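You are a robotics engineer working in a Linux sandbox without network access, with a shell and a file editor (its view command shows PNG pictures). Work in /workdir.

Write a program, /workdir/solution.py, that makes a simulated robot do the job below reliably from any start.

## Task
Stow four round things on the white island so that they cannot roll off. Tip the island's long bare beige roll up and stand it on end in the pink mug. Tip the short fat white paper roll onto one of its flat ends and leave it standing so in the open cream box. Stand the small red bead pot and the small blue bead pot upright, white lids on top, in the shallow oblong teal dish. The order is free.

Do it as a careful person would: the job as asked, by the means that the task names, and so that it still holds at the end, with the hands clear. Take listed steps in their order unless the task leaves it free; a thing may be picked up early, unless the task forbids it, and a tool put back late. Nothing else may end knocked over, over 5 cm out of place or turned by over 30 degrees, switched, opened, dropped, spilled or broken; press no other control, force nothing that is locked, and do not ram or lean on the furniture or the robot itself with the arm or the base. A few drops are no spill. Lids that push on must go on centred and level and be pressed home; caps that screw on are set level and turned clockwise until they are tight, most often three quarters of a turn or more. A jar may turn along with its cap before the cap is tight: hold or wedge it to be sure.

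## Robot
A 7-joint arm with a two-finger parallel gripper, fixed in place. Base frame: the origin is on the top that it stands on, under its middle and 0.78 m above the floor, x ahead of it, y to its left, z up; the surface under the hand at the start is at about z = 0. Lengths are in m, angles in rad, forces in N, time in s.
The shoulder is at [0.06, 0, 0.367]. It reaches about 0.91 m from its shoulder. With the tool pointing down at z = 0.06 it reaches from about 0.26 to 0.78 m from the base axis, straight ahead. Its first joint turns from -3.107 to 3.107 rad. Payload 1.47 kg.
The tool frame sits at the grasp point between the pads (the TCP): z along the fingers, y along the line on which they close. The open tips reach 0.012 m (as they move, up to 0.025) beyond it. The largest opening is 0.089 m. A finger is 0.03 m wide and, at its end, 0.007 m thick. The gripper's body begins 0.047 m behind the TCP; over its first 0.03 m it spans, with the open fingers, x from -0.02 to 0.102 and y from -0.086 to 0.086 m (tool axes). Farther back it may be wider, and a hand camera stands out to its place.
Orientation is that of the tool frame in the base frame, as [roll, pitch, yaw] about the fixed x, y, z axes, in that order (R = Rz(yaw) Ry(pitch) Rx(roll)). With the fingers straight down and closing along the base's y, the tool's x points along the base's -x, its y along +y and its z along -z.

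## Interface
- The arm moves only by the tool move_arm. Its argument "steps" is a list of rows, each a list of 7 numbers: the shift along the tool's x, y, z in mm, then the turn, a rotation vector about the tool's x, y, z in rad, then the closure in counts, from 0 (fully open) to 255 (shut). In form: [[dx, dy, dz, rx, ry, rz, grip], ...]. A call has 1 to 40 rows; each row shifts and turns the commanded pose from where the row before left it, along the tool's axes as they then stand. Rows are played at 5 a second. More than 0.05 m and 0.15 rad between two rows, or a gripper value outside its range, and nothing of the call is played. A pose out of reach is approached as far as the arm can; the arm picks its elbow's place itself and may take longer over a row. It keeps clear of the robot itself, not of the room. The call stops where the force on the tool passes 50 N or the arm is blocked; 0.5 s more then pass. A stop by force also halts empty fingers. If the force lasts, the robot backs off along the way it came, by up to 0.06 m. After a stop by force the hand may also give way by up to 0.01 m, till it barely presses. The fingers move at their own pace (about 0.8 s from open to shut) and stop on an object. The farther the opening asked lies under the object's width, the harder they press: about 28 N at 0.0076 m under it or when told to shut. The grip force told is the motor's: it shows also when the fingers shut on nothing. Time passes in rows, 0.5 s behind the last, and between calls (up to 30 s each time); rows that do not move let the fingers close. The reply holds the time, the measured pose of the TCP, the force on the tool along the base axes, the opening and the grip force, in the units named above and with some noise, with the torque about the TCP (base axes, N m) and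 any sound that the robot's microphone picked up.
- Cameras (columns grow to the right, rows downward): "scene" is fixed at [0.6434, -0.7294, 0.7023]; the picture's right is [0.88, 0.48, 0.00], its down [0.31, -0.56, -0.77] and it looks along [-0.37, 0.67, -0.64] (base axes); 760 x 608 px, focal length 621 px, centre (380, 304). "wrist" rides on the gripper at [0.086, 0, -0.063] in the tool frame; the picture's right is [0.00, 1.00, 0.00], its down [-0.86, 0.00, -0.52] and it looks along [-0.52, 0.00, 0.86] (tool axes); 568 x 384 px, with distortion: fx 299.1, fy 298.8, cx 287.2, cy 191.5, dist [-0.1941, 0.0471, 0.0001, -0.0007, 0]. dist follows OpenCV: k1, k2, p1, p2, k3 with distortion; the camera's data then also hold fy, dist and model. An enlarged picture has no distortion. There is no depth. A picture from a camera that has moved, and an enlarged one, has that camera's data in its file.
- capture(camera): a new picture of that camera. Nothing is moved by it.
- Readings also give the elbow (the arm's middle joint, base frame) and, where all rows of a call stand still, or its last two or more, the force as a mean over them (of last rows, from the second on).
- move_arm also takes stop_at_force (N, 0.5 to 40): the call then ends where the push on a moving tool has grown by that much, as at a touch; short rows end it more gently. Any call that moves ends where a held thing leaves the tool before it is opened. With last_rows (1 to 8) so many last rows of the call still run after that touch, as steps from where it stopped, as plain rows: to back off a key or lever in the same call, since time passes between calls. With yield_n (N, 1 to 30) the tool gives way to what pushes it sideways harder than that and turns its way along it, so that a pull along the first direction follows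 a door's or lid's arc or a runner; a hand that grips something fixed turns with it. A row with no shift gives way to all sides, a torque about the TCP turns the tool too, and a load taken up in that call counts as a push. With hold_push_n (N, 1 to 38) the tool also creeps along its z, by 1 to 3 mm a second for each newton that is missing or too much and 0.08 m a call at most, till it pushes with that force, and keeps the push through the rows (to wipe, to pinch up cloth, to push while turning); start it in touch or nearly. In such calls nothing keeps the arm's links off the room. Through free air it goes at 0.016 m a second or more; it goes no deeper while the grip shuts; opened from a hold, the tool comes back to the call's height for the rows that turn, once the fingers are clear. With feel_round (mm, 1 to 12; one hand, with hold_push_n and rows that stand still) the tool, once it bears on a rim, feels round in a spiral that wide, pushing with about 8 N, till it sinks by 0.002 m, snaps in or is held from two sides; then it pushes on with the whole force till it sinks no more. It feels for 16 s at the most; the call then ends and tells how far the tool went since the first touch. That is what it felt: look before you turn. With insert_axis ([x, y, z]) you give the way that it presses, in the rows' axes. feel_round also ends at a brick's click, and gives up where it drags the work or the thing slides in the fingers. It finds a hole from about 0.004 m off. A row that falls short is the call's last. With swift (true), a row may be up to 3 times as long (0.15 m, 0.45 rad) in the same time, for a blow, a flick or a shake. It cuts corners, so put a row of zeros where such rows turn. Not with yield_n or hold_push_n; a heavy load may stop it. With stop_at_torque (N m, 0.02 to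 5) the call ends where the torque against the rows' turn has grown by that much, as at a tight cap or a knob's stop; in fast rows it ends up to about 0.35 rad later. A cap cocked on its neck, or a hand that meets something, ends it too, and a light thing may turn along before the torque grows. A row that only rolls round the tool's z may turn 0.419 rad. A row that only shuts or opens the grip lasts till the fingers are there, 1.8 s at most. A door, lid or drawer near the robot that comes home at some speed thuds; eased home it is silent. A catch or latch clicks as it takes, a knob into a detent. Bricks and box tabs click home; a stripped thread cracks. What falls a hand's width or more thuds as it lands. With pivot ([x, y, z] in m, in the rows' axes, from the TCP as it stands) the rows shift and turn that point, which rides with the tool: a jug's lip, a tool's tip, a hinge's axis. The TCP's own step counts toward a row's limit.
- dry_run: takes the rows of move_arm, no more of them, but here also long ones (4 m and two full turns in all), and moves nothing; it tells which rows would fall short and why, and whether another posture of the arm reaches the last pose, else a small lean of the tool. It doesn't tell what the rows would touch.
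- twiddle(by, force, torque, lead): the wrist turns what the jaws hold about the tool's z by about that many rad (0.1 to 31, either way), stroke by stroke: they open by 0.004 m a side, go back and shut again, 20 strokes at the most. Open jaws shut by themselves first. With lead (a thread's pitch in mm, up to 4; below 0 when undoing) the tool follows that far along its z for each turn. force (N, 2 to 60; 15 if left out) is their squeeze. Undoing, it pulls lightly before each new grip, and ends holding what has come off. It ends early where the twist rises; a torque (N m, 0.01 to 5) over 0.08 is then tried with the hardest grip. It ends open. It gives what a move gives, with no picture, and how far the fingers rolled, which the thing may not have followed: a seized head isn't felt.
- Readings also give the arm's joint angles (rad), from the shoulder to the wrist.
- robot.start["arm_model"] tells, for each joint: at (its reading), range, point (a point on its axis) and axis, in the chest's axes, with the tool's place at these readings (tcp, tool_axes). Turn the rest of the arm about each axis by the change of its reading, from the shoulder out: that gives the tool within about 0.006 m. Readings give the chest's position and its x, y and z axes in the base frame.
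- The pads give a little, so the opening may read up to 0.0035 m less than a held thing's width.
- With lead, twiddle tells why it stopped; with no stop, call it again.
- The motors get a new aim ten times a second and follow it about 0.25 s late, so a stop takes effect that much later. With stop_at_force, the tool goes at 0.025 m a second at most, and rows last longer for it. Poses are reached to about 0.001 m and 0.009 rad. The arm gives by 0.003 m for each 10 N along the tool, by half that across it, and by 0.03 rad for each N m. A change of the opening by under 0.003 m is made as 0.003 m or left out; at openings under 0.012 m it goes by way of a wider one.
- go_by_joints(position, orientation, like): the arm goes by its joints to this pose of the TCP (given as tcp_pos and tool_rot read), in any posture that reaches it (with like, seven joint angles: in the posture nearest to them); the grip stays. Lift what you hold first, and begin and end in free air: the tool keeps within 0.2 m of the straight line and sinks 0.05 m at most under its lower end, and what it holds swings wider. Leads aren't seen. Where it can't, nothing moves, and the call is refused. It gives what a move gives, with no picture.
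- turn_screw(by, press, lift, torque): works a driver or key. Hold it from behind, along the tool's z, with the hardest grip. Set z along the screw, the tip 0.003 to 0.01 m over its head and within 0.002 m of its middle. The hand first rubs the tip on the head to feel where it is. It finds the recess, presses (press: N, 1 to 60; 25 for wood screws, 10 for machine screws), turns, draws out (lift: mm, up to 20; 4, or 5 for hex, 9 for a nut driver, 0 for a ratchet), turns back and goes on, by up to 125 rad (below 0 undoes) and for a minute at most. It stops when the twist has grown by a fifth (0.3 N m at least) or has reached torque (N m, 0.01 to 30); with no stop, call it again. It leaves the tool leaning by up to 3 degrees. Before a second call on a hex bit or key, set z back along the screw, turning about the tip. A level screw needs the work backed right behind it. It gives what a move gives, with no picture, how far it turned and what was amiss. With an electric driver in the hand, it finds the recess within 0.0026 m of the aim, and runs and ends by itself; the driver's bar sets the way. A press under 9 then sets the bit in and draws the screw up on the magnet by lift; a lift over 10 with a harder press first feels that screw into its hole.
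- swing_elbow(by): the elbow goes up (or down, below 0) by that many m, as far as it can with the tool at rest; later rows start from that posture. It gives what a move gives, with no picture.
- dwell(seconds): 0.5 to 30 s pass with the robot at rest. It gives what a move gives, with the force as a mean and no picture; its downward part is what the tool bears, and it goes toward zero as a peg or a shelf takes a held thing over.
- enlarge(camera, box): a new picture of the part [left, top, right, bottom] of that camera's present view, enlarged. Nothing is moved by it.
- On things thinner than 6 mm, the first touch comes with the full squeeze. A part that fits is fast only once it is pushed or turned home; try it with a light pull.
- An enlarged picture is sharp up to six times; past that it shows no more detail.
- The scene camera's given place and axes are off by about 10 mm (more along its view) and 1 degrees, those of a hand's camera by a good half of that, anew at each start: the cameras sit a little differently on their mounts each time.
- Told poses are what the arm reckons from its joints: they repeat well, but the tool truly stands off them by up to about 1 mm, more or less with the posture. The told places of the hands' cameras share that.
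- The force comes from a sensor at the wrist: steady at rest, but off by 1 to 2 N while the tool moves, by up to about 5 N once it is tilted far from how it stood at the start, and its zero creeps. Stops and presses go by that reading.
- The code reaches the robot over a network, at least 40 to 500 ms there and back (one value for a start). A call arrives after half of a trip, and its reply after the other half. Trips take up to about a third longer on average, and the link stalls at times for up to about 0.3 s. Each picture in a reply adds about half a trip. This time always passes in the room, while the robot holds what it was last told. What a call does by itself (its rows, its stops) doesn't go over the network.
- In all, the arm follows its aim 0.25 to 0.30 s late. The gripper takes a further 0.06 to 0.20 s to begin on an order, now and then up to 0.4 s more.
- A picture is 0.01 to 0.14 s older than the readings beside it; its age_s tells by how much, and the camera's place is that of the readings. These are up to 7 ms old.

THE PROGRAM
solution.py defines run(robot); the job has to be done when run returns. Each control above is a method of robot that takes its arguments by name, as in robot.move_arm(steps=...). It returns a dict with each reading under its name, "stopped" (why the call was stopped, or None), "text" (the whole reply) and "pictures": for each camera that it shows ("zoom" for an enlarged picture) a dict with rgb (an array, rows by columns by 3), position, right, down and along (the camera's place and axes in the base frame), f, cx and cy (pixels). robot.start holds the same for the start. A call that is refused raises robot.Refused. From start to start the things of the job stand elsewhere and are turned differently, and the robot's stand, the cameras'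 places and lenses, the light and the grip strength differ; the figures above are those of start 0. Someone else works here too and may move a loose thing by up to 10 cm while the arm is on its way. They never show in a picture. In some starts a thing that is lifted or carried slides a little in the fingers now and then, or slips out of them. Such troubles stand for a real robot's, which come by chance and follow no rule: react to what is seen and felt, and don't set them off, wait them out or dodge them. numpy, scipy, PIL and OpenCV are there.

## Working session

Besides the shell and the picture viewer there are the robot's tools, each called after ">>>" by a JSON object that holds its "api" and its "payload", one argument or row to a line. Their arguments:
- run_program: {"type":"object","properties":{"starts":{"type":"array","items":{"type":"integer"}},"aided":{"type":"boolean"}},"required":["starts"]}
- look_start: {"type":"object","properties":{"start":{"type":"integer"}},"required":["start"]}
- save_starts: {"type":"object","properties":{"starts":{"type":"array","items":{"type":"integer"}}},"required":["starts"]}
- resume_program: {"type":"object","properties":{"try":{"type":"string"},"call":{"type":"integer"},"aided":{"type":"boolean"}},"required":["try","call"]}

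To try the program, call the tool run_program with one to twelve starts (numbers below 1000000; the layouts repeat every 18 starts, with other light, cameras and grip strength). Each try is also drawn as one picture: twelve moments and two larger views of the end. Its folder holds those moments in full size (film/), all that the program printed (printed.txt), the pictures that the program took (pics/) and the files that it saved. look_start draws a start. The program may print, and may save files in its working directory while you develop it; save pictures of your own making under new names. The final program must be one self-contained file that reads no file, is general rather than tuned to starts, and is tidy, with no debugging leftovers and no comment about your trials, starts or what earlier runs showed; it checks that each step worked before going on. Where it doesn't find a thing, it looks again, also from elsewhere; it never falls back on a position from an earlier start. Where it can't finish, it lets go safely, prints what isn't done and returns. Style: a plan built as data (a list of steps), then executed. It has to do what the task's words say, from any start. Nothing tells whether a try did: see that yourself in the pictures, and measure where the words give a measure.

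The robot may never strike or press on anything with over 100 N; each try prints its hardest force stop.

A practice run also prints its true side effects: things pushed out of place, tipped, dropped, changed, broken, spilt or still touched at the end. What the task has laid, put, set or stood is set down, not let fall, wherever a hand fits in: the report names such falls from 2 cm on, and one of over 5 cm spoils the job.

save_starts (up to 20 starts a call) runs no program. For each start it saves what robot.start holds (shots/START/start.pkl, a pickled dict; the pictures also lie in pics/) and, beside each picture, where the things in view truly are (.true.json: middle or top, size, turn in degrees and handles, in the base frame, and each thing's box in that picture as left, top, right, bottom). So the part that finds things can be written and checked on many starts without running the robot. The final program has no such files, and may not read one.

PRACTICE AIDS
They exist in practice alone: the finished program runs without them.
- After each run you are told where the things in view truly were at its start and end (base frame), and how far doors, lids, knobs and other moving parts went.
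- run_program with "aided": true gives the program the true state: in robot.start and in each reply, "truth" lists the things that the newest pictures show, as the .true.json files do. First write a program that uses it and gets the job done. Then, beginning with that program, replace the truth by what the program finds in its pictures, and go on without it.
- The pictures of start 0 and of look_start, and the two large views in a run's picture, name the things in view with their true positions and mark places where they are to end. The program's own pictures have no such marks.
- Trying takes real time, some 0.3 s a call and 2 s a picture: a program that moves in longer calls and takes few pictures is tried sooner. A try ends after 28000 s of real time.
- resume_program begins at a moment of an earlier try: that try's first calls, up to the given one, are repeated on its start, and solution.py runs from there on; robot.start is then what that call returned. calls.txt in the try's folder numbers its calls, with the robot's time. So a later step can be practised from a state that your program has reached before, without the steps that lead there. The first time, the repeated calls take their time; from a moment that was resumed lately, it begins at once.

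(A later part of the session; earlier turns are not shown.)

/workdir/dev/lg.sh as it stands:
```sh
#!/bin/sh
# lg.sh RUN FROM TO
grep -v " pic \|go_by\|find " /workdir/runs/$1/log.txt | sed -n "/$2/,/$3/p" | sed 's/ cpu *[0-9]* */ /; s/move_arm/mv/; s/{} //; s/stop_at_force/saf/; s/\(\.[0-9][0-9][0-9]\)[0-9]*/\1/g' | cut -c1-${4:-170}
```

>>> {"api": "run_program", "payload": {
  "starts": [56,57,61,62,64,65],
  "aided": true
}}

```text
start 56: the program ran to its end; ended at 266 s after 164 calls; force stops 0; side effects: none; picture: runs/022_start56/film.png
truly, at the start (base frame, m): bracelet roll middle [-0.013, 0.498, 0.021], turned 100.0 degrees; mug middle [0.353, 0.391, 0.048], turned -79.0 degrees; till roll middle [0.232, 0.454, 0.033], turned 82.0 degrees; small gift box middle [0.482, 0.404, 0.023], turned 171.0 degrees; sealed bead pot middle [0.311, 0.186, 0.032], turned -106.0 degrees; sorting dish middle [0.474, -0.004, 0.013], turned -46.0 degrees; sealed bead pot middle [0.296, 0.269, 0.032], turned 160.0 degrees
truly, at the end (base frame, m): bracelet roll middle [0.348, 0.412, 0.142], turned 157.0 degrees; mug middle [0.353, 0.391, 0.048], turned -78.0 degrees; till roll middle [0.481, 0.405, 0.044], turned -65.0 degrees; small gift box middle [0.482, 0.404, 0.023], turned 171.0 degrees; sealed bead pot middle [0.449, 0.021, 0.037], turned -146.0 degrees; sorting dish middle [0.474, -0.004, 0.013], turned -47.0 degrees; sealed bead pot middle [0.504, -0.036, 0.037], turned 86.0 degrees; sunglasses middle [0.59, 0.398, 0.024], turned 102.0 degrees; earring holder middle [0.602, 0.56, 0.02], turned 80.0 degrees; small gift box lid middle [0.75, 0.49, 0.039], turned 84.0 degrees; hat stretcher block middle [0.38, 0.746, 0.182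], slid to 0.0 (shut -0.022, open 0.0); bangle middle [0.66, 0.206, 0.013], turned 34.0 degrees; small gift box middle [0.75, 0.49, 0.023], turned 84.0 degrees
truly, parts that move: hat stretcher block slides from -22 (shut) to 0 (open) mm: 0 at the start, 0 to 0 on the way, 0 at the end; hat stretcher crank turns from 0 (shut) to 360 (open) degrees: 0 at the start, 0 to 0 on the way, 0 at the end; hat stretcher nut slides from -1 (shut) to 26 (open) mm: 0 at the start, 0 to 0 on the way, 0 at the end
red pot: it is not between the fingers
end 266 s, cpu 69 pics 68 MB 400

start 57: the program ran to its end; ended at 354 s after 181 calls; force stops 0; side effects: none; picture: runs/022_start57/film.png
truly, at the start (base frame, m): bracelet roll middle [0.908, 0.052, 0.021], turned 121.0 degrees; mug middle [0.642, -0.053, 0.048], turned 134.0 degrees; till roll middle [0.656, 0.104, 0.033], turned -56.0 degrees; small gift box middle [0.476, 0.181, 0.023], turned -122.0 degrees; sealed bead pot middle [0.694, 0.224, 0.032], turned 81.0 degrees; sorting dish middle [0.457, 0.478, 0.013], turned 169.0 degrees; sealed bead pot middle [0.596, 0.336, 0.032], turned 108.0 degrees; hat stretcher block middle [0.57, -0.296, 0.182], slid to 0.0 (shut -0.022, open 0.0); hat stretcher crank middle [0.377, -0.245, 0.032], turned to 0.0 degrees (shut 0.0, open 360.0); snap press lever middle [0.288, -0.49, 0.32], turned to -0.0 degrees (shut 0.0, open 48.0); earring holder middle [0.348, -0.11, 0.02], turned -100.0 degrees; snap press ram middle [0.29, -0.49, 0.145], slid to -0.0 (shut 0.0, open 0.04); tagging gun middle [0.192, -0.299, 0.014], turned -70.0 degrees; small gift box lid middle [0.2, -0.04, 0.039], turned -96.0 degrees; sunglasses middle [0.36, 0.052,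 0.024], turned -78.0 degrees; tagging gun trigger middle [0.181, -0.293, 0.014], slid to -0.0 (shut 0.0, open 0.01)
truly, at the end (base frame, m): bracelet roll middle [0.654, -0.066, 0.142], turned -29.0 degrees; mug middle [0.642, -0.053, 0.048], turned 134.0 degrees; till roll middle [0.476, 0.18, 0.044], turned -109.0 degrees; small gift box middle [0.476, 0.181, 0.023], turned -122.0 degrees; sealed bead pot middle [0.496, 0.47, 0.037], turned 122.0 degrees; sorting dish middle [0.457, 0.478, 0.013], turned 169.0 degrees; sealed bead pot middle [0.415, 0.485, 0.037], turned 139.0 degrees; bangle middle [0.292, 0.411, 0.013], turned -142.0 degrees; bangle middle [0.205, 0.415, 0.013], turned -154.0 degrees; bangle middle [0.295, 0.331, 0.013], turned -108.0 degrees; bangle tray middle [0.25, 0.33, 0.013], turned -90.0 degrees; bangle middle [0.204, 0.328, 0.013], turned 162.0 degrees; bangle middle [0.29, 0.244, 0.013], turned -146.0 degrees; bangle middle [0.206, 0.243, 0.013], turned 155.0 degrees
truly, parts that move: hat stretcher block slides from -22 (shut) to 0 (open) mm: 0 at the start, 0 to 0 on the way, 0 at the end; hat stretcher crank turns from 0 (shut) to 360 (open) degrees: 0 at the start, 0 to 0 on the way, 0 at the end; snap press lever turns from 0 (shut) to 48 (open) degrees: -0 at the start, -0 to -0 on the way, -0 at the end; snap press ram slides from 0 (shut) to 40 (open) mm: -0 at the start, -0 to -0 on the way, -0 at the end; tagging gun trigger slides from 0 (shut) to 10 (open) mm: -0 at the start, -0 to -0 on the way, -0 at the end
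end 352 s, cpu 76 pics 78 MB 455

start 61: the program ran to its end; ended at 245 s after 155 calls; force stops 0; side effects: none; picture: runs/022_start61/film.png
truly, at the start (base frame, m): bracelet roll middle [0.136, -0.182, 0.021], turned 49.0 degrees; mug middle [0.301, 0.237, 0.048], turned 78.0 degrees; till roll middle [0.387, -0.028, 0.033], turned 83.0 degrees; small gift box middle [0.517, 0.077, 0.023], turned 45.0 degrees; sealed bead pot middle [0.373, 0.103, 0.032], turned 156.0 degrees; sorting dish middle [0.668, -0.238, 0.013], turned -153.0 degrees; sealed bead pot middle [0.486, -0.187, 0.032], turned 151.0 degrees; bangle middle [0.674, 0.188, 0.013], turned 79.0 degrees; sunglasses middle [0.49, 0.274, 0.024], turned 147.0 degrees; bangle middle [0.733, 0.123, 0.013], turned 117.0 degrees; bangle middle [0.792, 0.068, 0.013], turned 83.0 degrees; bangle tray middle [0.764, 0.156, 0.013], turned 135.0 degrees
truly, at the end (base frame, m): bracelet roll middle [0.297, 0.221, 0.142], turned -80.0 degrees; mug middle [0.301, 0.237, 0.048], turned 78.0 degrees; till roll middle [0.515, 0.077, 0.044], turned 176.0 degrees; small gift box middle [0.517, 0.077, 0.023], turned 45.0 degrees; sealed bead pot middle [0.632, -0.258, 0.037], turned 67.0 degrees; sorting dish middle [0.668, -0.238, 0.013], turned -153.0 degrees; sealed bead pot middle [0.704, -0.219, 0.037], turned 138.0 degrees; sunglasses middle [0.49, 0.274, 0.024], turned 147.0 degrees; small gift box lid middle [0.537, 0.453, 0.039], turned 129.0 degrees; small gift box middle [0.537, 0.453, 0.023], turned 129.0 degrees; earring holder middle [0.383, 0.397, 0.02], turned 125.0 degrees
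truly, parts that move: hat stretcher block slides from -22 (shut) to 0 (open) mm: 0 at the start, 0 to 0 on the way, 0 at the end; hat stretcher crank turns from 0 (shut) to 360 (open) degrees: 0 at the start, 0 to 0 on the way, 0 at the end
end 245 s, cpu 61 pics 62 MB 392

start 62: the program ran to its end; ended at 340 s after 196 calls; force stops 0; side effects: none; picture: runs/022_start62/film.png
truly, at the start (base frame, m): bracelet roll middle [0.043, -0.239, 0.021], turned -146.0 degrees; mug middle [0.019, 0.332, 0.048], turned -95.0 degrees; till roll middle [0.31, 0.105, 0.033], turned 175.0 degrees; small gift box middle [0.198, 0.25, 0.023], turned 12.0 degrees; sealed bead pot middle [0.305, 0.19, 0.032], turned -41.0 degrees; sorting dish middle [0.439, 0.303, 0.013], turned -180.0 degrees; sealed bead pot middle [0.497, 0.062, 0.032], turned 107.0 degrees; bangle middle [0.294, 0.46, 0.013], turned 124.0 degrees; bangle middle [0.294, 0.543, 0.013], turned 65.0 degrees; bangle middle [0.382, 0.455, 0.013], turned 162.0 degrees; bangle tray middle [0.38, 0.5, 0.013], turned 180.0 degrees; sunglasses middle [0.105, 0.399, 0.024], turned -178.0 degrees; bangle middle [0.378, 0.546, 0.013], turned 72.0 degrees; bangle middle [0.462, 0.458, 0.013], turned 128.0 degrees; bangle middle [0.465, 0.545, 0.013], turned 116.0 degrees; small gift box lid middle [0.01, 0.55, 0.039], turned 174.0 degrees
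truly, at the end (base frame, m): bracelet roll middle [0.019, 0.35, 0.142], turned 100.0 degrees; mug middle [0.019, 0.332, 0.048], turned -95.0 degrees; till roll middle [0.198, 0.249, 0.044], turned 52.0 degrees; small gift box middle [0.198, 0.25, 0.023], turned 12.0 degrees; sealed bead pot middle [0.397, 0.302, 0.037], turned -88.0 degrees; sorting dish middle [0.439, 0.303, 0.013], turned -180.0 degrees; sealed bead pot middle [0.475, 0.303, 0.037], turned 151.0 degrees; hat stretcher block middle [-0.246, 0.18, 0.182], slid to 0.0 (shut -0.022, open 0.0); earring holder middle [-0.059, 0.402, 0.02], turned 170.0 degrees; small gift box lid middle [0.01, 0.55, 0.039], turned 174.0 degrees; sunglasses middle [0.105, 0.399, 0.024], turned -178.0 degrees; hat stretcher crank middle [-0.195, 0.373, 0.032], turned to 0.0 degrees (shut 0.0, open 360.0)
truly, parts that move: hat stretcher block slides from -22 (shut) to 0 (open) mm: 0 at the start, 0 to 0 on the way, 0 at the end; snap press lever turns from 0 (shut) to 48 (open) degrees: -0 at the start, -0 to -0 on the way, -0 at the end; hat stretcher crank turns from 0 (shut) to 360 (open) degrees: 0 at the start, 0 to 0 on the way, 0 at the end; tagging gun trigger slides from 0 (shut) to 10 (open) mm: -0 at the start, -0 to -0 on the way, -0 at the end
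red pot: the hand has met something on its way in
end 340 s, cpu 77 pics 82 MB 410

start 64: the program ran to its end; ended at 244 s after 147 calls; force stops 0; side effects: none; picture: runs/022_start64/film.png
truly, at the start (base frame, m): bracelet roll middle [0.008, 0.299, 0.021], turned -157.0 degrees; mug middle [0.374, 0.582, 0.048], turned 175.0 degrees; till roll middle [0.181, 0.476, 0.033], turned 3.0 degrees; small gift box middle [0.36, 0.376, 0.023], turned 80.0 degrees; sealed bead pot middle [0.33, 0.2, 0.032], turned -26.0 degrees; sorting dish middle [0.39, -0.075, 0.013], turned -169.0 degrees; sealed bead pot middle [0.316, 0.07, 0.032], turned 140.0 degrees
truly, at the end (base frame, m): bracelet roll middle [0.394, 0.581, 0.142], turned -15.0 degrees; mug middle [0.374, 0.582, 0.048], turned 175.0 degrees; till roll middle [0.358, 0.378, 0.044], turned 137.0 degrees; small gift box middle [0.36, 0.376, 0.023], turned 80.0 degrees; sealed bead pot middle [0.43, -0.066, 0.037], turned -56.0 degrees; sorting dish middle [0.39, -0.075, 0.013], turned -169.0 degrees; sealed bead pot middle [0.351, -0.083, 0.037], turned 107.0 degrees
truly, parts that move: hat stretcher block slides from -22 (shut) to 0 (open) mm: 0 at the start, 0 to 0 on the way, 0 at the end; hat stretcher crank turns from 0 (shut) to 360 (open) degrees: 0 at the start, 0 to 0 on the way, 0 at the end; tagging gun trigger slides from 0 (shut) to 10 (open) mm: -0 at the start, -0 to -0 on the way, -0 at the end; hat stretcher nut slides from -1 (shut) to 26 (open) mm: 0 at the start, 0 to 0 on the way, 0 at the end
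end 244 s, cpu 63 pics 62 MB 382

start 65: the program ran to its end; ended at 277 s after 172 calls; force stops 0; side effects: none; picture: runs/022_start65/film.png
truly, at the start (base frame, m): bracelet roll middle [0.707, -0.555, 0.021], turned -97.0 degrees; mug middle [0.478, -0.357, 0.048], turned 156.0 degrees; till roll middle [0.595, -0.283, 0.033], turned 167.0 degrees; small gift box middle [0.496, -0.17, 0.023], turned -35.0 degrees; sealed bead pot middle [0.664, -0.193, 0.032], turned 15.0 degrees; sorting dish middle [0.624, -0.046, 0.013], turned 61.0 degrees; sealed bead pot middle [0.866, -0.014, 0.032], turned -113.0 degrees; bangle middle [0.478, 0.061, 0.013], turned -153.0 degrees; bangle middle [0.413, 0.003, 0.013], turned 169.0 degrees; bangle middle [0.412, 0.123, 0.013], turned 117.0 degrees; bangle middle [0.353, 0.062, 0.013], turned 110.0 degrees; bangle tray middle [0.445, 0.092, 0.013], turned -135.0 degrees; bangle middle [0.533, 0.12, 0.013], turned 173.0 degrees; bangle middle [0.474, 0.184, 0.013], turned 162.0 degrees
truly, at the end (base frame, m): bracelet roll middle [0.495, -0.362, 0.142], turned -11.0 degrees; mug middle [0.478, -0.357, 0.048], turned 156.0 degrees; till roll middle [0.497, -0.169, 0.044], turned 45.0 degrees; small gift box middle [0.496, -0.17, 0.023], turned -35.0 degrees; sealed bead pot middle [0.607, -0.08, 0.037], turned 0.0 degrees; sorting dish middle [0.624, -0.046, 0.013], turned 61.0 degrees; sealed bead pot middle [0.644, -0.012, 0.037], turned -168.0 degrees; hat stretcher block middle [0.229, -0.577, 0.182], slid to 0.0 (shut -0.022, open 0.0); sunglasses middle [0.327, -0.182, 0.024], turned -123.0 degrees
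truly, parts that move: hat stretcher block slides from -22 (shut) to 0 (open) mm: 0 at the start, 0 to 0 on the way, 0 at the end; hat stretcher crank turns from 0 (shut) to 360 (open) degrees: 0 at the start, 0 to 0 on the way, 0 at the end; tagging gun trigger slides from 0 (shut) to 10 (open) mm: -0 at the start, -0 to -0 on the way, -0 at the end
end 277 s, cpu 75 pics 78 MB 461
```

```bash
cd /workdir && dev/lg.sh 022_start62 "plan red" "carry_out red" | grep -v go_by | head -24; cat runs/022_*/jl.txt 2>/dev/null | cut -c1-110; grep -h "rests" runs/022_*/log.txt | grep -v pic | awk '{print $(NF-4),$(NF-3),$(NF-2),$NF}' | tr '\n' ';'; cd dev; python3 sl.py 022 | cut -c1-400
```

```text
  59.0 plan red pot
      take cost 0.4 tcp [0.306, 0.188, 0.056] z[-0.08, 0.15, -0.98] hold [-0.003, 0.0, 0.024] z[0.17, 0.0, -0.98]
      leave cost 0.2 tcp [0.401, 0.302, 0.06] z[-0.17, 0.0, -0.98] hold [-0.003, 0.0, 0.024] z[0.17, 0.0, -0.98]
  59.0 mv 1 tcp [-0.047, 0.378, 0.475] F [0.5, 0.3, -0.6] gap 0.064   
  84.8 recheck red pot True d[-1, 0, 0] a0.0 fit 0.61 w0.4 -> fit 0.74 w0.4
  84.8 mv 1 tcp [0.311, 0.175, 0.145] F [-0.1, -0.2, -0.3] gap 0.064   
  86.9 mv 19 {'saf': 5} tcp [0.306, 0.184, 0.086] F [-0.9, -0.5, 1.6] gap 0.064 stopped in row 15: FORCE  
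  90.5 mv 1 tcp [0.307, 0.184, 0.086] F [-0.7, -0.1, 1.3] gap 0.064   
  91.4 mv 18 {'saf': 8} tcp [0.315, 0.169, 0.175] F [0.0, -0.2, -0.1] gap 0.064   
  96.5 recheck red pot True d[49, 13, 0] a0.0 fit 0.03 w0.8 -> fit 0.53 w1.4
PRINT red pot: the hand has met something on its way in
  96.5 plan red pot
      take cost 0.4 tcp [0.355, 0.203, 0.048] z[-0.23, -0.25, -0.94] hold [0.004, 0.0, 0.015] z[-0.34, 0.0, -0.94]
      leave cost 0.4 tcp [0.402, 0.302, 0.052] z[-0.34, 0.0, -0.94] hold [0.004, 0.0, 0.015] z[-0.34, 0.0, -0.94]
  96.5 mv 1 tcp [0.315, 0.169, 0.174] F [0.0, 0.1, -0.4] gap 0.064   
 105.4 recheck red pot True d[0, 0, 0] a0.0 fit 0.83 w1.1 -> fit 0.87 w1.1
 105.4 mv 1 tcp [0.376, 0.225, 0.132] F [0.4, 0.2, -0.7] gap 0.064   
 107.3 mv 18 {'saf': 5} tcp [0.355, 0.202, 0.048] F [0.1, 0.1, -0.6] gap 0.064   
 111.6 mv 1 tcp [0.355, 0.202, 0.048] F [0.3, 0.2, -0.3] gap 0.035   
 114.1 mv 2 tcp [0.355, 0.202, 0.062] F [0.1, 0.3, -1.3] gap 0.035   
 115.2 mv 2 tcp [0.354, 0.202, 0.077] F [0.2, 0.3, -1.4] gap 0.035   
 116.4 mv 7 tcp [0.356, 0.203, 0.128] F [0.0, -0.1, -1.1] gap 0.035   
 118.5 best_near red pot d[0, 0, 1] a0.3 fit 0.58 w0.4 -> 0.961 [0.354, 0.201, 0.113] z[-0.01, -0.01, 1.0]
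 121.3 best_near red pot d[0, 0, 1] a0.6 fit 0.56 w0.4 -> 0.888 [0.401, 0.302, 0.102] z[-0.01, 0.0, 1.0]
goal [1.7, 0.04, -0.49, 1.78, -0.08, 1.13, -0.31] got-goal [-0.16, -0.0, 0.17, -0.0, -0.01, 0.0, 0.01] low [-3
goal [0.25, -0.07, 0.41, 2.81, 0.07, 0.4, -1.91] got-goal [-0.12, -0.0, 0.13, -0.0, 0.02, 0.0, -0.01] low [-3.
goal [0.13, -0.05, 0.51, 1.95, -0.23, 0.87, 0.21] got-goal [-0.21, -0.0, 0.2, -0.0, 0.02, -0.0, -0.01] low [-3
goal [-0.6, 0.11, 0.25, 1.55, -0.22, 1.42, 1.26] got-goal [0.13, -0.01, -0.14, 0.01, 0.02, -0.01, -0.01] low [
goal [-0.05, -0.0, 0.26, 2.69, 0.33, 0.53, 0.98] got-goal [-0.12, -0.0, 0.12, 0.0, 0.01, -0.0, -0.0] low [-3.0
red pot True 7.5;blue pot True 3.9;paper roll True 1.8;long roll True 2.0;red pot True 1.3;blue pot True 1.0;paper roll True 3.2;long roll True -0.7;red pot True 1.2;blue pot True 1.2;paper roll True 1.2;long roll True 0.1;red pot True 1.1;blue pot True 1.5;paper roll True 2.0;long roll True 6.4;long roll True -3.6;red pot True 0.9;blue pot True 4.9;paper roll True 1.3;long roll True 0.5;red pot True 0.9;blue pot True 1.1;paper roll True 1.9;long roll True -1.1;022_start56  [red pot pic26 slid [-7  0  0] est [-8  0  0] R] [blue pot pic34 NOM [16.  2. -0.]] [long roll pic60 slid [-3  0  0] est [0 0 0] ] [long roll pic62 slid [-4  1  1] est [-3  0  0] R]
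022_start64  [blue pot pic28 NOM [14.  0. -1.]]
(' pot', 'est') 11 med [1.  0.5 0.4 0. ] 90% [1.  1.  0.6 0.5] max [1.  1.1 0.7 1.1]
(' pot', 'nom') 12 med [0.3 0.5 0.2] 90% [12.4  1.4  0.6] max [16.1  1.7  0.9]
('rolllong', 'est') 6 med [0.  0.2 0.2 0.2] 90% [1.  2.4 0.4 1.3] max [2.  4.  0.5 2.1]
('rolllong', 'nom') 7 med [1.2 0.3 0.4] 90% [2.9 0.5 0.7] max [3.1 0.6 0.8]
('rollpape', 'est') 6 med [1.  1.2 0.4 0.1] 90% [1.5 1.9 0.7 2.8] max [2.  2.5 0.7 5.3]
('rollpape', 'nom') 6 med [0.5 0.6 0.4] 90% [1.5 1.5 0.6] max [2.2 2.2 0.6]
```

>>> {"api": "run_program", "payload": {
  "starts": [54,55,58,59,60,63],
  "aided": true
}}

```text
start 54: the program ran to its end; ended at 258 s after 152 calls; force stops 0; side effects: none; picture: runs/023_start54/film.png
truly, at the start (base frame, m): bracelet roll middle [0.277, 0.308, 0.021], turned 155.0 degrees; mug middle [0.469, -0.008, 0.048], turned -132.0 degrees; till roll middle [0.626, -0.004, 0.033], turned -134.0 degrees; small gift box middle [0.513, -0.151, 0.023], turned -71.0 degrees; sealed bead pot middle [0.381, -0.129, 0.032], turned -123.0 degrees; sorting dish middle [0.334, -0.335, 0.013], turned 4.0 degrees; sealed bead pot middle [0.219, -0.245, 0.032], turned 34.0 degrees; bangle middle [0.493, -0.438, 0.013], turned -7.0 degrees; bangle middle [0.547, -0.38, 0.013], turned 27.0 degrees; bangle tray middle [0.58, -0.41, 0.013], turned 45.0 degrees; bangle middle [0.612, -0.321, 0.013], turned -11.0 degrees; bangle middle [0.552, -0.502, 0.013], turned -19.0 degrees; bangle middle [0.613, -0.442, 0.013], turned -63.0 degrees
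truly, at the end (base frame, m): bracelet roll middle [0.482, 0.007, 0.142], turned 131.0 degrees; mug middle [0.469, -0.008, 0.048], turned -132.0 degrees; till roll middle [0.515, -0.15, 0.044], turned 10.0 degrees; small gift box middle [0.513, -0.151, 0.023], turned -71.0 degrees; sealed bead pot middle [0.295, -0.338, 0.037], turned -136.0 degrees; sorting dish middle [0.334, -0.335, 0.013], turned 4.0 degrees; sealed bead pot middle [0.37, -0.334, 0.037], turned 65.0 degrees; bangle middle [0.493, -0.438, 0.013], turned -7.0 degrees; bangle middle [0.547, -0.38, 0.013], turned 27.0 degrees
truly, parts that move: hat stretcher block slides from -22 (shut) to 0 (open) mm: 0 at the start, 0 to 0 on the way, 0 at the end
end 257 s, cpu 63 pics 62 MB 407

start 55: the program ran to its end; ended at 262 s after 143 calls; force stops 0; side effects: none; picture: runs/023_start55/film.png
truly, at the start (base frame, m): bracelet roll middle [0.79, -0.138, 0.021], turned 117.0 degrees; mug middle [0.526, -0.288, 0.048], turned -176.0 degrees; till roll middle [0.647, -0.254, 0.033], turned 82.0 degrees; small gift box middle [0.482, -0.149, 0.023], turned 74.0 degrees; sealed bead pot middle [0.762, 0.311, 0.032], turned -50.0 degrees; sorting dish middle [0.468, 0.03, 0.013], turned 20.0 degrees; sealed bead pot middle [0.658, -0.016, 0.032], turned 90.0 degrees; bangle middle [0.295, 0.131, 0.013], turned -108.0 degrees; bangle middle [0.29, 0.044, 0.013], turned -146.0 degrees; bangle middle [0.292, 0.211, 0.013], turned -142.0 degrees; bangle tray middle [0.25, 0.13, 0.013], turned -90.0 degrees; sunglasses middle [0.36, -0.148, 0.024], turned -78.0 degrees
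truly, at the end (base frame, m): bracelet roll middle [0.543, -0.287, 0.142], turned 27.0 degrees; mug middle [0.526, -0.288, 0.048], turned -176.0 degrees; till roll middle [0.482, -0.15, 0.044], turned -105.0 degrees; small gift box middle [0.482, -0.149, 0.023], turned 74.0 degrees; sealed bead pot middle [0.507, 0.044, 0.037], turned -176.0 degrees; sorting dish middle [0.468, 0.03, 0.013], turned 20.0 degrees; sealed bead pot middle [0.432, 0.016, 0.037], turned 59.0 degrees; hat stretcher block middle [0.57, -0.496, 0.182], slid to 0.0 (shut -0.022, open 0.0); earring holder middle [0.348, -0.31, 0.02], turned -100.0 degrees; hat stretcher crank middle [0.377, -0.445, 0.032], turned to 0.0 degrees (shut 0.0, open 360.0); sunglasses middle [0.36, -0.148, 0.024], turned -78.0 degrees
truly, parts that move: hat stretcher block slides from -22 (shut) to 0 (open) mm: 0 at the start, 0 to 0 on the way, 0 at the end; hat stretcher crank turns from 0 (shut) to 360 (open) degrees: 0 at the start, 0 to 0 on the way, 0 at the end; tagging gun trigger slides from 0 (shut) to 10 (open) mm: -0 at the start, -0 to -0 on the way, -0 at the end; hat stretcher nut slides from -1 (shut) to 26 (open) mm: 0 at the start, 0 to 0 on the way, 0 at the end
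end 261 s, cpu 60 pics 62 MB 410

start 58: the program ran to its end; ended at 244 s after 150 calls; force stops 0; side effects: none; picture: runs/023_start58/film.png
truly, at the start (base frame, m): bracelet roll middle [0.025, 0.409, 0.021], turned 136.0 degrees; mug middle [0.418, 0.509, 0.048], turned -130.0 degrees; till roll middle [0.346, 0.378, 0.033], turned -72.0 degrees; small gift box middle [0.419, 0.231, 0.023], turned -9.0 degrees; sealed bead pot middle [0.28, -0.084, 0.032], turned 136.0 degrees; sorting dish middle [0.394, 0.049, 0.013], turned 21.0 degrees; sealed bead pot middle [0.373, -0.137, 0.032], turned 61.0 degrees; hat stretcher block middle [0.38, 0.746, 0.182], slid to 0.0 (shut -0.022, open 0.0); sunglasses middle [0.59, 0.398, 0.024], turned 102.0 degrees
truly, at the end (base frame, m): bracelet roll middle [0.428, 0.524, 0.142], turned 175.0 degrees; mug middle [0.418, 0.509, 0.048], turned -130.0 degrees; till roll middle [0.42, 0.231, 0.044], turned -26.0 degrees; small gift box middle [0.419, 0.231, 0.023], turned -9.0 degrees; sealed bead pot middle [0.359, 0.036, 0.037], turned 145.0 degrees; sorting dish middle [0.394, 0.049, 0.013], turned 21.0 degrees; sealed bead pot middle [0.427, 0.061, 0.037], turned 77.0 degrees; bangle middle [0.658, 0.039, 0.013], turned 38.0 degrees; bangle middle [0.655, 0.119, 0.013], turned 72.0 degrees; bangle tray middle [0.7, 0.12, 0.013], turned 90.0 degrees
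truly, parts that move: hat stretcher block slides from -22 (shut) to 0 (open) mm: 0 at the start, 0 to 0 on the way, 0 at the end; hat stretcher crank turns from 0 (shut) to 360 (open) degrees: 0 at the start, 0 to 0 on the way, 0 at the end; tagging gun trigger slides from 0 (shut) to 10 (open) mm: -0 at the start, -0 to -0 on the way, -0 at the end
end 244 s, cpu 64 pics 65 MB 388

start 59: the program ran to its end; ended at 251 s after 154 calls; force stops 0; side effects: none; picture: runs/023_start59/film.png
truly, at the start (base frame, m): bracelet roll middle [0.656, -0.472, 0.021], turned -106.0 degrees; mug middle [0.353, -0.48, 0.048], turned 167.0 degrees; till roll middle [0.624, -0.271, 0.033], turned 18.0 degrees; small gift box middle [0.49, -0.187, 0.023], turned 142.0 degrees; sealed bead pot middle [0.723, -0.249, 0.032], turned -36.0 degrees; sorting dish middle [0.699, -0.007, 0.013], turned 177.0 degrees; sealed bead pot middle [0.774, -0.149, 0.032], turned 3.0 degrees; sunglasses middle [0.291, -0.218, 0.024], turned -123.0 degrees; earring holder middle [0.169, -0.324, 0.02], turned -145.0 degrees; small gift box lid middle [0.113, -0.17, 0.039], turned -141.0 degrees; hat stretcher block middle [0.194, -0.612, 0.182], slid to 0.0 (shut -0.022, open 0.0); small gift box middle [0.113, -0.17, 0.023], turned -141.0 degrees; hat stretcher crank middle [0.094, -0.44, 0.032], turned to 0.0 degrees (shut 0.0, open 360.0)
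truly, at the end (base frame, m): bracelet roll middle [0.37, -0.483, 0.142], turned 89.0 degrees; mug middle [0.353, -0.48, 0.048], turned 167.0 degrees; till roll middle [0.489, -0.188, 0.044], turned 33.0 degrees; small gift box middle [0.49, -0.187, 0.023], turned 142.0 degrees; sealed bead pot middle [0.737, -0.009, 0.037], turned -18.0 degrees; sorting dish middle [0.699, -0.007, 0.013], turned 177.0 degrees; sealed bead pot middle [0.658, -0.004, 0.037], turned 10.0 degrees; bangle middle [0.376, 0.088, 0.013], turned 117.0 degrees; bangle middle [0.318, 0.026, 0.013], turned 110.0 degrees; bangle tray middle [0.41, 0.057, 0.013], turned -135.0 degrees; bangle middle [0.443, 0.026, 0.013], turned -153.0 degrees; bangle middle [0.438, 0.149, 0.013], turned 162.0 degrees; bangle middle [0.377, -0.033, 0.013], turned 169.0 degrees; bangle middle [0.497, 0.085, 0.013], turned 173.0 degrees
truly, parts that move: hat stretcher block slides from -22 (shut) to 0 (open) mm: 0 at the start, 0 to 0 on the way, 0 at the end; hat stretcher crank turns from 0 (shut) to 360 (open) degrees: 0 at the start, 0 to 0 on the way, 0 at the end; hat stretcher nut slides from -1 (shut) to 26 (open) mm: 0 at the start, 0 to 0 on the way, 0 at the end
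end 251 s, cpu 60 pics 64 MB 404

start 60: the program ran to its end; ended at 226 s after 142 calls; force stops 0; side effects: none; picture: runs/023_start60/film.png
truly, at the start (base frame, m): bracelet roll middle [0.588, -0.619, 0.021], turned -59.0 degrees; mug middle [0.383, -0.473, 0.048], turned -48.0 degrees; till roll middle [0.546, -0.363, 0.033], turned -69.0 degrees; small gift box middle [0.429, -0.256, 0.023], turned 49.0 degrees; sealed bead pot middle [0.624, -0.247, 0.032], turned -143.0 degrees; sorting dish middle [0.699, -0.111, 0.013], turned -101.0 degrees; sealed bead pot middle [0.74, 0.057, 0.032], turned 90.0 degrees; bangle middle [0.377, -0.033, 0.013], turned 169.0 degrees; sunglasses middle [0.291, -0.218, 0.024], turned -123.0 degrees; bangle middle [0.318, 0.026, 0.013], turned 110.0 degrees; bangle middle [0.443, 0.026, 0.013], turned -153.0 degrees; bangle tray middle [0.41, 0.057, 0.013], turned -135.0 degrees; bangle middle [0.376, 0.088, 0.013], turned 117.0 degrees; small gift box lid middle [0.113, -0.17, 0.039], turned -141.0 degrees
truly, at the end (base frame, m): bracelet roll middle [0.37, -0.458, 0.142], turned -94.0 degrees; mug middle [0.383, -0.473, 0.048], turned -48.0 degrees; till roll middle [0.429, -0.256, 0.044], turned -137.0 degrees; small gift box middle [0.429, -0.256, 0.023], turned 49.0 degrees; sealed bead pot middle [0.692, -0.148, 0.037], turned -110.0 degrees; sorting dish middle [0.699, -0.111, 0.013], turned -101.0 degrees; sealed bead pot middle [0.708, -0.067, 0.037], turned 56.0 degrees; bangle middle [0.497, 0.085, 0.013], turned 173.0 degrees; bangle middle [0.443, 0.026, 0.013], turned -153.0 degrees; bangle tray middle [0.41, 0.057, 0.013], turned -135.0 degrees; bangle middle [0.377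, -0.033, 0.013], turned 169.0 degrees; bangle middle [0.438, 0.149, 0.013], turned 162.0 degrees; bangle middle [0.376, 0.088, 0.013], turned 117.0 degrees; bangle middle [0.318, 0.026, 0.013], turned 110.0 degrees; sunglasses middle [0.291, -0.218, 0.024], turned -123.0 degrees
truly, parts that move: hat stretcher block slides from -22 (shut) to 0 (open) mm: 0 at the start, 0 to 0 on the way, 0 at the end; hat stretcher crank turns from 0 (shut) to 360 (open) degrees: 0 at the start, 0 to 0 on the way, 0 at the end
end 226 s, cpu 60 pics 62 MB 402

start 63: the program ran to its end; ended at 255 s after 146 calls; force stops 0; side effects: none; picture: runs/023_start63/film.png
truly, at the start (base frame, m): bracelet roll middle [0.451, -0.703, 0.021], turned 133.0 degrees; mug middle [0.54, -0.512, 0.048], turned -72.0 degrees; till roll middle [0.539, -0.226, 0.033], turned 139.0 degrees; small gift box middle [0.373, -0.286, 0.023], turned 46.0 degrees; sealed bead pot middle [0.767, -0.204, 0.032], turned -26.0 degrees; sorting dish middle [0.618, -0.099, 0.013], turned 49.0 degrees; sealed bead pot middle [0.735, -0.021, 0.032], turned -107.0 degrees; earring holder middle [0.169, -0.324, 0.02], turned -145.0 degrees; sunglasses middle [0.291, -0.218, 0.024], turned -123.0 degrees; hat stretcher block middle [0.194, -0.612, 0.182], slid to 0.0 (shut -0.022, open 0.0); small gift box lid middle [0.113, -0.17, 0.039], turned -141.0 degrees; hat stretcher crank middle [0.094, -0.44, 0.032], turned to 0.0 degrees (shut 0.0, open 360.0); small gift box middle [0.113, -0.17, 0.023], turned -141.0 degrees; tagging gun middle [-0.075, -0.347, 0.014], turned -115.0 degrees; tagging gun trigger middle [-0.079, -0.335, 0.014], slid to -0.0 (shut 0.0, open 0.01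); snap press lever middle [-0.143, -0.55, 0.32], turned to -0.0 degrees (shut 0.0, open 48.0)
truly, at the end (base frame, m): bracelet roll middle [0.537, -0.492, 0.142], turned -171.0 degrees; mug middle [0.54, -0.512, 0.048], turned -72.0 degrees; till roll middle [0.372, -0.285, 0.044], turned 134.0 degrees; small gift box middle [0.373, -0.286, 0.023], turned 46.0 degrees; sealed bead pot middle [0.589, -0.125, 0.037], turned -72.0 degrees; sorting dish middle [0.618, -0.099, 0.013], turned 49.0 degrees; sealed bead pot middle [0.642, -0.064, 0.037], turned -122.0 degrees
truly, parts that move: hat stretcher block slides from -22 (shut) to 0 (open) mm: 0 at the start, 0 to 0 on the way, 0 at the end; hat stretcher crank turns from 0 (shut) to 360 (open) degrees: 0 at the start, 0 to 0 on the way, 0 at the end; tagging gun trigger slides from 0 (shut) to 10 (open) mm: -0 at the start, -0 to -0 on the way, -0 at the end; snap press lever turns from 0 (shut) to 48 (open) degrees: -0 at the start, -0 to -0 on the way, -0 at the end; hat stretcher nut slides from -1 (shut) to 26 (open) mm: 0 at the start, 0 to 0 on the way, 0 at the end
end 255 s, cpu 58 pics 62 MB 381
```

>>> {"api": "run_program", "payload": {
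  "starts": [66,67,68,69,70,71],
  "aided": true
}}

```text
start 66: the program ran to its end; ended at 234 s after 145 calls; force stops 0; side effects: none; picture: runs/024_start66/film.png
truly, at the start (base frame, m): bracelet roll middle [0.588, -0.524, 0.021], turned 91.0 degrees; mug middle [0.332, -0.427, 0.048], turned 111.0 degrees; till roll middle [0.614, -0.284, 0.033], turned -106.0 degrees; small gift box middle [0.501, -0.208, 0.023], turned 115.0 degrees; sealed bead pot middle [0.496, -0.406, 0.032], turned -22.0 degrees; sorting dish middle [0.64, 0.029, 0.013], turned -133.0 degrees; sealed bead pot middle [0.712, -0.132, 0.032], turned -66.0 degrees; sunglasses middle [0.291, -0.218, 0.024], turned -123.0 degrees; earring holder middle [0.169, -0.324, 0.02], turned -145.0 degrees; small gift box lid middle [0.113, -0.17, 0.039], turned -141.0 degrees; bangle middle [0.377, -0.033, 0.013], turned 169.0 degrees; hat stretcher block middle [0.194, -0.612, 0.182], slid to 0.0 (shut -0.022, open 0.0); small gift box middle [0.113, -0.17, 0.023], turned -141.0 degrees; hat stretcher crank middle [0.094, -0.44, 0.032], turned to 0.0 degrees (shut 0.0, open 360.0); bangle middle [0.318, 0.026, 0.013], turned 110.0 degrees; bangle middle [0.443, 0.026, 0.013], turned -153.0 degrees
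truly, at the end (base frame, m): bracelet roll middle [0.34, -0.444, 0.142], turned -33.0 degrees; mug middle [0.332, -0.427, 0.048], turned 111.0 degrees; till roll middle [0.499, -0.209, 0.044], turned -159.0 degrees; small gift box middle [0.501, -0.209, 0.023], turned 115.0 degrees; sealed bead pot middle [0.613, 0.0, 0.037], turned 45.0 degrees; sorting dish middle [0.64, 0.029, 0.013], turned -133.0 degrees; sealed bead pot middle [0.669, 0.058, 0.037], turned -31.0 degrees; bangle middle [0.377, -0.033, 0.013], turned 169.0 degrees; sunglasses middle [0.291, -0.218, 0.024], turned -123.0 degrees
truly, parts that move: hat stretcher block slides from -22 (shut) to 0 (open) mm: 0 at the start, 0 to 0 on the way, 0 at the end; hat stretcher crank turns from 0 (shut) to 360 (open) degrees: 0 at the start, 0 to 0 on the way, 0 at the end
end 233 s, cpu 61 pics 62 MB 381

start 67: the program ran to its end; ended at 316 s after 186 calls; force stops 0; side effects: none; picture: runs/024_start67/film.png
truly, at the start (base frame, m): bracelet roll middle [0.316, 0.296, 0.021], turned 156.0 degrees; mug middle [0.646, 0.0, 0.048], turned 146.0 degrees; till roll middle [0.267, 0.117, 0.033], turned -112.0 degrees; small gift box middle [0.409, -0.061, 0.023], turned 95.0 degrees; sealed bead pot middle [0.308, -0.161, 0.032], turned 58.0 degrees; sorting dish middle [0.266, -0.358, 0.013], turned -110.0 degrees; sealed bead pot middle [0.095, -0.336, 0.032], turned 155.0 degrees; hat stretcher block middle [0.725, 0.188, 0.182], slid to 0.0 (shut -0.022, open 0.0)
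truly, at the end (base frame, m): bracelet roll middle [0.661, -0.012, 0.142], turned -115.0 degrees; mug middle [0.646, 0.0, 0.048], turned 146.0 degrees; till roll middle [0.408, -0.061, 0.044], turned 9.0 degrees; small gift box middle [0.409, -0.061, 0.023], turned 95.0 degrees; sealed bead pot middle [0.275, -0.32, 0.037], turned 33.0 degrees; sorting dish middle [0.266, -0.358, 0.013], turned -110.0 degrees; sealed bead pot middle [0.248, -0.395, 0.037], turned 175.0 degrees; hat stretcher block middle [0.725, 0.188, 0.182], slid to 0.0 (shut -0.022, open 0.0); bandana middle [0.509, 0.51, 0.0], its own corners [[0.522, 0.289, 0.001], [0.723, 0.516, 0.001], [0.499, 0.721, 0.001], [0.299, 0.494, 0.001]], 100% lying open
truly, parts that move: hat stretcher block slides from -22 (shut) to 0 (open) mm: 0 at the start, 0 to 0 on the way, 0 at the end; hat stretcher crank turns from 0 (shut) to 360 (open) degrees: 0 at the start, 0 to 0 on the way, 0 at the end; hat stretcher nut slides from -1 (shut) to 26 (open) mm: 0 at the start, 0 to 0 on the way, 0 at the end; tagging gun trigger slides from 0 (shut) to 10 (open) mm: -0 at the start, -0 to -0 on the way, -0 at the end; snap press lever turns from 0 (shut) to 48 (open) degrees: -0 at the start, -0 to -0 on the way, -0 at the end; snap press ram slides from 0 (shut) to 40 (open) mm: -0 at the start, -0 to -0 on the way, -0 at the end
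red pot: it is not between the fingers
long roll: it has slipped out of the fingers
end 315 s, cpu 71 pics 80 MB 389

start 68: the program ran to its end; ended at 262 s after 153 calls; force stops 0; side effects: none; picture: runs/024_start68/film.png
truly, at the start (base frame, m): bracelet roll middle [0.5, -0.641, 0.021], turned -87.0 degrees; mug middle [0.361, -0.425, 0.048], turned -67.0 degrees; till roll middle [0.547, -0.359, 0.033], turned 81.0 degrees; small gift box middle [0.448, -0.282, 0.023], turned 138.0 degrees; sealed bead pot middle [0.597, -0.14, 0.032], turned 156.0 degrees; sorting dish middle [0.708, -0.012, 0.013], turned -178.0 degrees; sealed bead pot middle [0.715, -0.2, 0.032], turned -132.0 degrees; earring holder middle [0.169, -0.324, 0.02], turned -145.0 degrees; hat stretcher block middle [0.194, -0.612, 0.182], slid to 0.0 (shut -0.022, open 0.0); sunglasses middle [0.291, -0.218, 0.024], turned -123.0 degrees; small gift box lid middle [0.113, -0.17, 0.039], turned -141.0 degrees; hat stretcher crank middle [0.094, -0.44, 0.032], turned to 0.0 degrees (shut 0.0, open 360.0); small gift box middle [0.113, -0.17, 0.023], turned -141.0 degrees; snap press lever middle [-0.143, -0.55, 0.32], turned to -0.0 degrees (shut 0.0, open 48.0)
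truly, at the end (base frame, m): bracelet roll middle [0.356, -0.408, 0.142], turned -41.0 degrees; mug middle [0.361, -0.425, 0.048], turned -67.0 degrees; till roll middle [0.448, -0.281, 0.044], turned -94.0 degrees; small gift box middle [0.448, -0.282, 0.023], turned 138.0 degrees; sealed bead pot middle [0.668, -0.014, 0.037], turned -145.0 degrees; sorting dish middle [0.708, -0.012, 0.013], turned -178.0 degrees; sealed bead pot middle [0.747, -0.011, 0.037], turned -107.0 degrees
truly, parts that move: hat stretcher block slides from -22 (shut) to 0 (open) mm: 0 at the start, 0 to 0 on the way, 0 at the end; hat stretcher crank turns from 0 (shut) to 360 (open) degrees: 0 at the start, 0 to 0 on the way, 0 at the end; snap press lever turns from 0 (shut) to 48 (open) degrees: -0 at the start, -0 to -0 on the way, -0 at the end
blue pot: the hand has met something on its way in
end 261 s, cpu 64 pics 66 MB 387

start 69: the program ran to its end; ended at 239 s after 144 calls; force stops 0; side effects: none; picture: runs/024_start69/film.png
truly, at the start (base frame, m): bracelet roll middle [0.163, -0.132, 0.021], turned -157.0 degrees; mug middle [0.376, 0.125, 0.048], turned 46.0 degrees; till roll middle [0.687, -0.01, 0.033], turned 43.0 degrees; small gift box middle [0.597, 0.089, 0.023], turned 53.0 degrees; sealed bead pot middle [0.62, -0.193, 0.032], turned 47.0 degrees; sorting dish middle [0.84, -0.17, 0.013], turned 11.0 degrees; sealed bead pot middle [0.74, -0.439, 0.032], turned -18.0 degrees; silk neckerchief middle [0.433, -0.337, 0.0], its own corners [[0.588, -0.257, 0.001], [0.361, -0.182, 0.001], [0.284, -0.412, 0.001], [0.511, -0.486, 0.001]], 100% lying open
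truly, at the end (base frame, m): bracelet roll middle [0.364, 0.11, 0.142], turned -131.0 degrees; mug middle [0.376, 0.125, 0.048], turned 46.0 degrees; till roll middle [0.599, 0.09, 0.044], turned -148.0 degrees; small gift box middle [0.597, 0.089, 0.023], turned 53.0 degrees; sealed bead pot middle [0.801, -0.179, 0.037], turned 13.0 degrees; sorting dish middle [0.84, -0.17, 0.013], turned 11.0 degrees; sealed bead pot middle [0.881, -0.168, 0.037], turned -14.0 degrees
truly, parts that move: hat stretcher block slides from -22 (shut) to 0 (open) mm: 0 at the start, 0 to 0 on the way, 0 at the end; hat stretcher crank turns from 0 (shut) to 360 (open) degrees: 0 at the start, 0 to 0 on the way, 0 at the end; hat stretcher nut slides from -1 (shut) to 26 (open) mm: 0 at the start, 0 to 0 on the way, 0 at the end
end 238 s, cpu 53 pics 62 MB 387

start 70: the program ran to its end; ended at 236 s after 146 calls; force stops 0; side effects: none; picture: runs/024_start70/film.png
truly, at the start (base frame, m): bracelet roll middle [0.251, -0.138, 0.021], turned -90.0 degrees; mug middle [0.231, 0.357, 0.048], turned 141.0 degrees; till roll middle [0.613, 0.259, 0.033], turned 175.0 degrees; small gift box middle [0.391, 0.346, 0.023], turned 89.0 degrees; sealed bead pot middle [0.733, 0.069, 0.032], turned 37.0 degrees; sorting dish middle [0.592, 0.391, 0.013], turned 9.0 degrees; sealed bead pot middle [0.782, 0.271, 0.032], turned -51.0 degrees; silk neckerchief middle [0.544, -0.033, 0.0], its own corners [[0.598, 0.134, 0.001], [0.384, 0.026, 0.001], [0.492, -0.19, 0.001], [0.705, -0.082, 0.001]], 100% lying open
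truly, at the end (base frame, m): bracelet roll middle [0.244, 0.344, 0.142], turned 131.0 degrees; mug middle [0.231, 0.357, 0.048], turned 141.0 degrees; till roll middle [0.39, 0.344, 0.044], turned -129.0 degrees; small gift box middle [0.391, 0.346, 0.023], turned 89.0 degrees; sealed bead pot middle [0.549, 0.383, 0.037], turned 81.0 degrees; sorting dish middle [0.592, 0.391, 0.013], turned 9.0 degrees; sealed bead pot middle [0.633, 0.397, 0.037], turned -56.0 degrees; silk neckerchief middle [0.544, -0.033, 0.0], its own corners [[0.598, 0.134, 0.001], [0.384, 0.026, 0.001], [0.492, -0.19, 0.001], [0.705, -0.082, 0.001]], 100% lying open
truly, parts that move: hat stretcher block slides from -22 (shut) to 0 (open) mm: 0 at the start, 0 to 0 on the way, 0 at the end; hat stretcher crank turns from 0 (shut) to 360 (open) degrees: 0 at the start, 0 to 0 on the way, 0 at the end
end 236 s, cpu 59 pics 62 MB 391

start 71: the program ran to its end; ended at 230 s after 142 calls; force stops 0; side effects: none; picture: runs/024_start71/film.png
truly, at the start (base frame, m): bracelet roll middle [0.669, -0.474, 0.021], turned 134.0 degrees; mug middle [0.417, -0.433, 0.048], turned -110.0 degrees; till roll middle [0.627, -0.556, 0.033], turned 53.0 degrees; small gift box middle [0.461, -0.26, 0.023], turned -131.0 degrees; sealed bead pot middle [0.6, -0.114, 0.032], turned 91.0 degrees; sorting dish middle [0.781, -0.063, 0.013], turned 113.0 degrees; sealed bead pot middle [0.623, -0.295, 0.032], turned 46.0 degrees; earring holder middle [0.169, -0.324, 0.02], turned -145.0 degrees; hat stretcher block middle [0.194, -0.612, 0.182], slid to 0.0 (shut -0.022, open 0.0); small gift box lid middle [0.113, -0.17, 0.039], turned -141.0 degrees; sunglasses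 middle [0.291, -0.218, 0.024], turned -123.0 degrees; hat stretcher crank middle [0.094, -0.44, 0.032], turned to 0.0 degrees (shut 0.0, open 360.0); small gift box middle [0.113, -0.17, 0.023], turned -141.0 degrees; tagging gun middle [-0.075, -0.347, 0.014], turned -115.0 degrees; tagging gun trigger middle [-0.079, -0.335, 0.014], slid to -0.0 (shut 0.0, open 0.01)
truly, at the end (base frame, m): bracelet roll middle [0.421, -0.416, 0.142], turned 40.0 degrees; mug middle [0.417, -0.433, 0.048], turned -110.0 degrees; till roll middle [0.461, -0.26, 0.044], turned -4.0 degrees; small gift box middle [0.461, -0.26, 0.023], turned -131.0 degrees; sealed bead pot middle [0.766, -0.029, 0.037], turned 132.0 degrees; sorting dish middle [0.781, -0.063, 0.013], turned 113.0 degrees; sealed bead pot middle [0.794, -0.096, 0.037], turned 82.0 degrees; bangle middle [0.497, 0.085, 0.013], turned 173.0 degrees; bangle middle [0.443, 0.026, 0.013], turned -153.0 degrees; bangle tray middle [0.41, 0.057, 0.013], turned -135.0 degrees; bangle middle [0.438, 0.149, 0.013], turned 162.0 degrees; bangle middle [0.377, -0.033, 0.013], turned 169.0 degrees; bangle middle [0.376, 0.088, 0.013], turned 117.0 degrees
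truly, parts that move: hat stretcher block slides from -22 (shut) to 0 (open) mm: 0 at the start, 0 to 0 on the way, 0 at the end; hat stretcher crank turns from 0 (shut) to 360 (open) degrees: 0 at the start, 0 to 0 on the way, 0 at the end; tagging gun trigger slides from 0 (shut) to 10 (open) mm: -0 at the start, -0 to -0 on the way, -0 at the end
end 230 s, cpu 58 pics 62 MB 381
```

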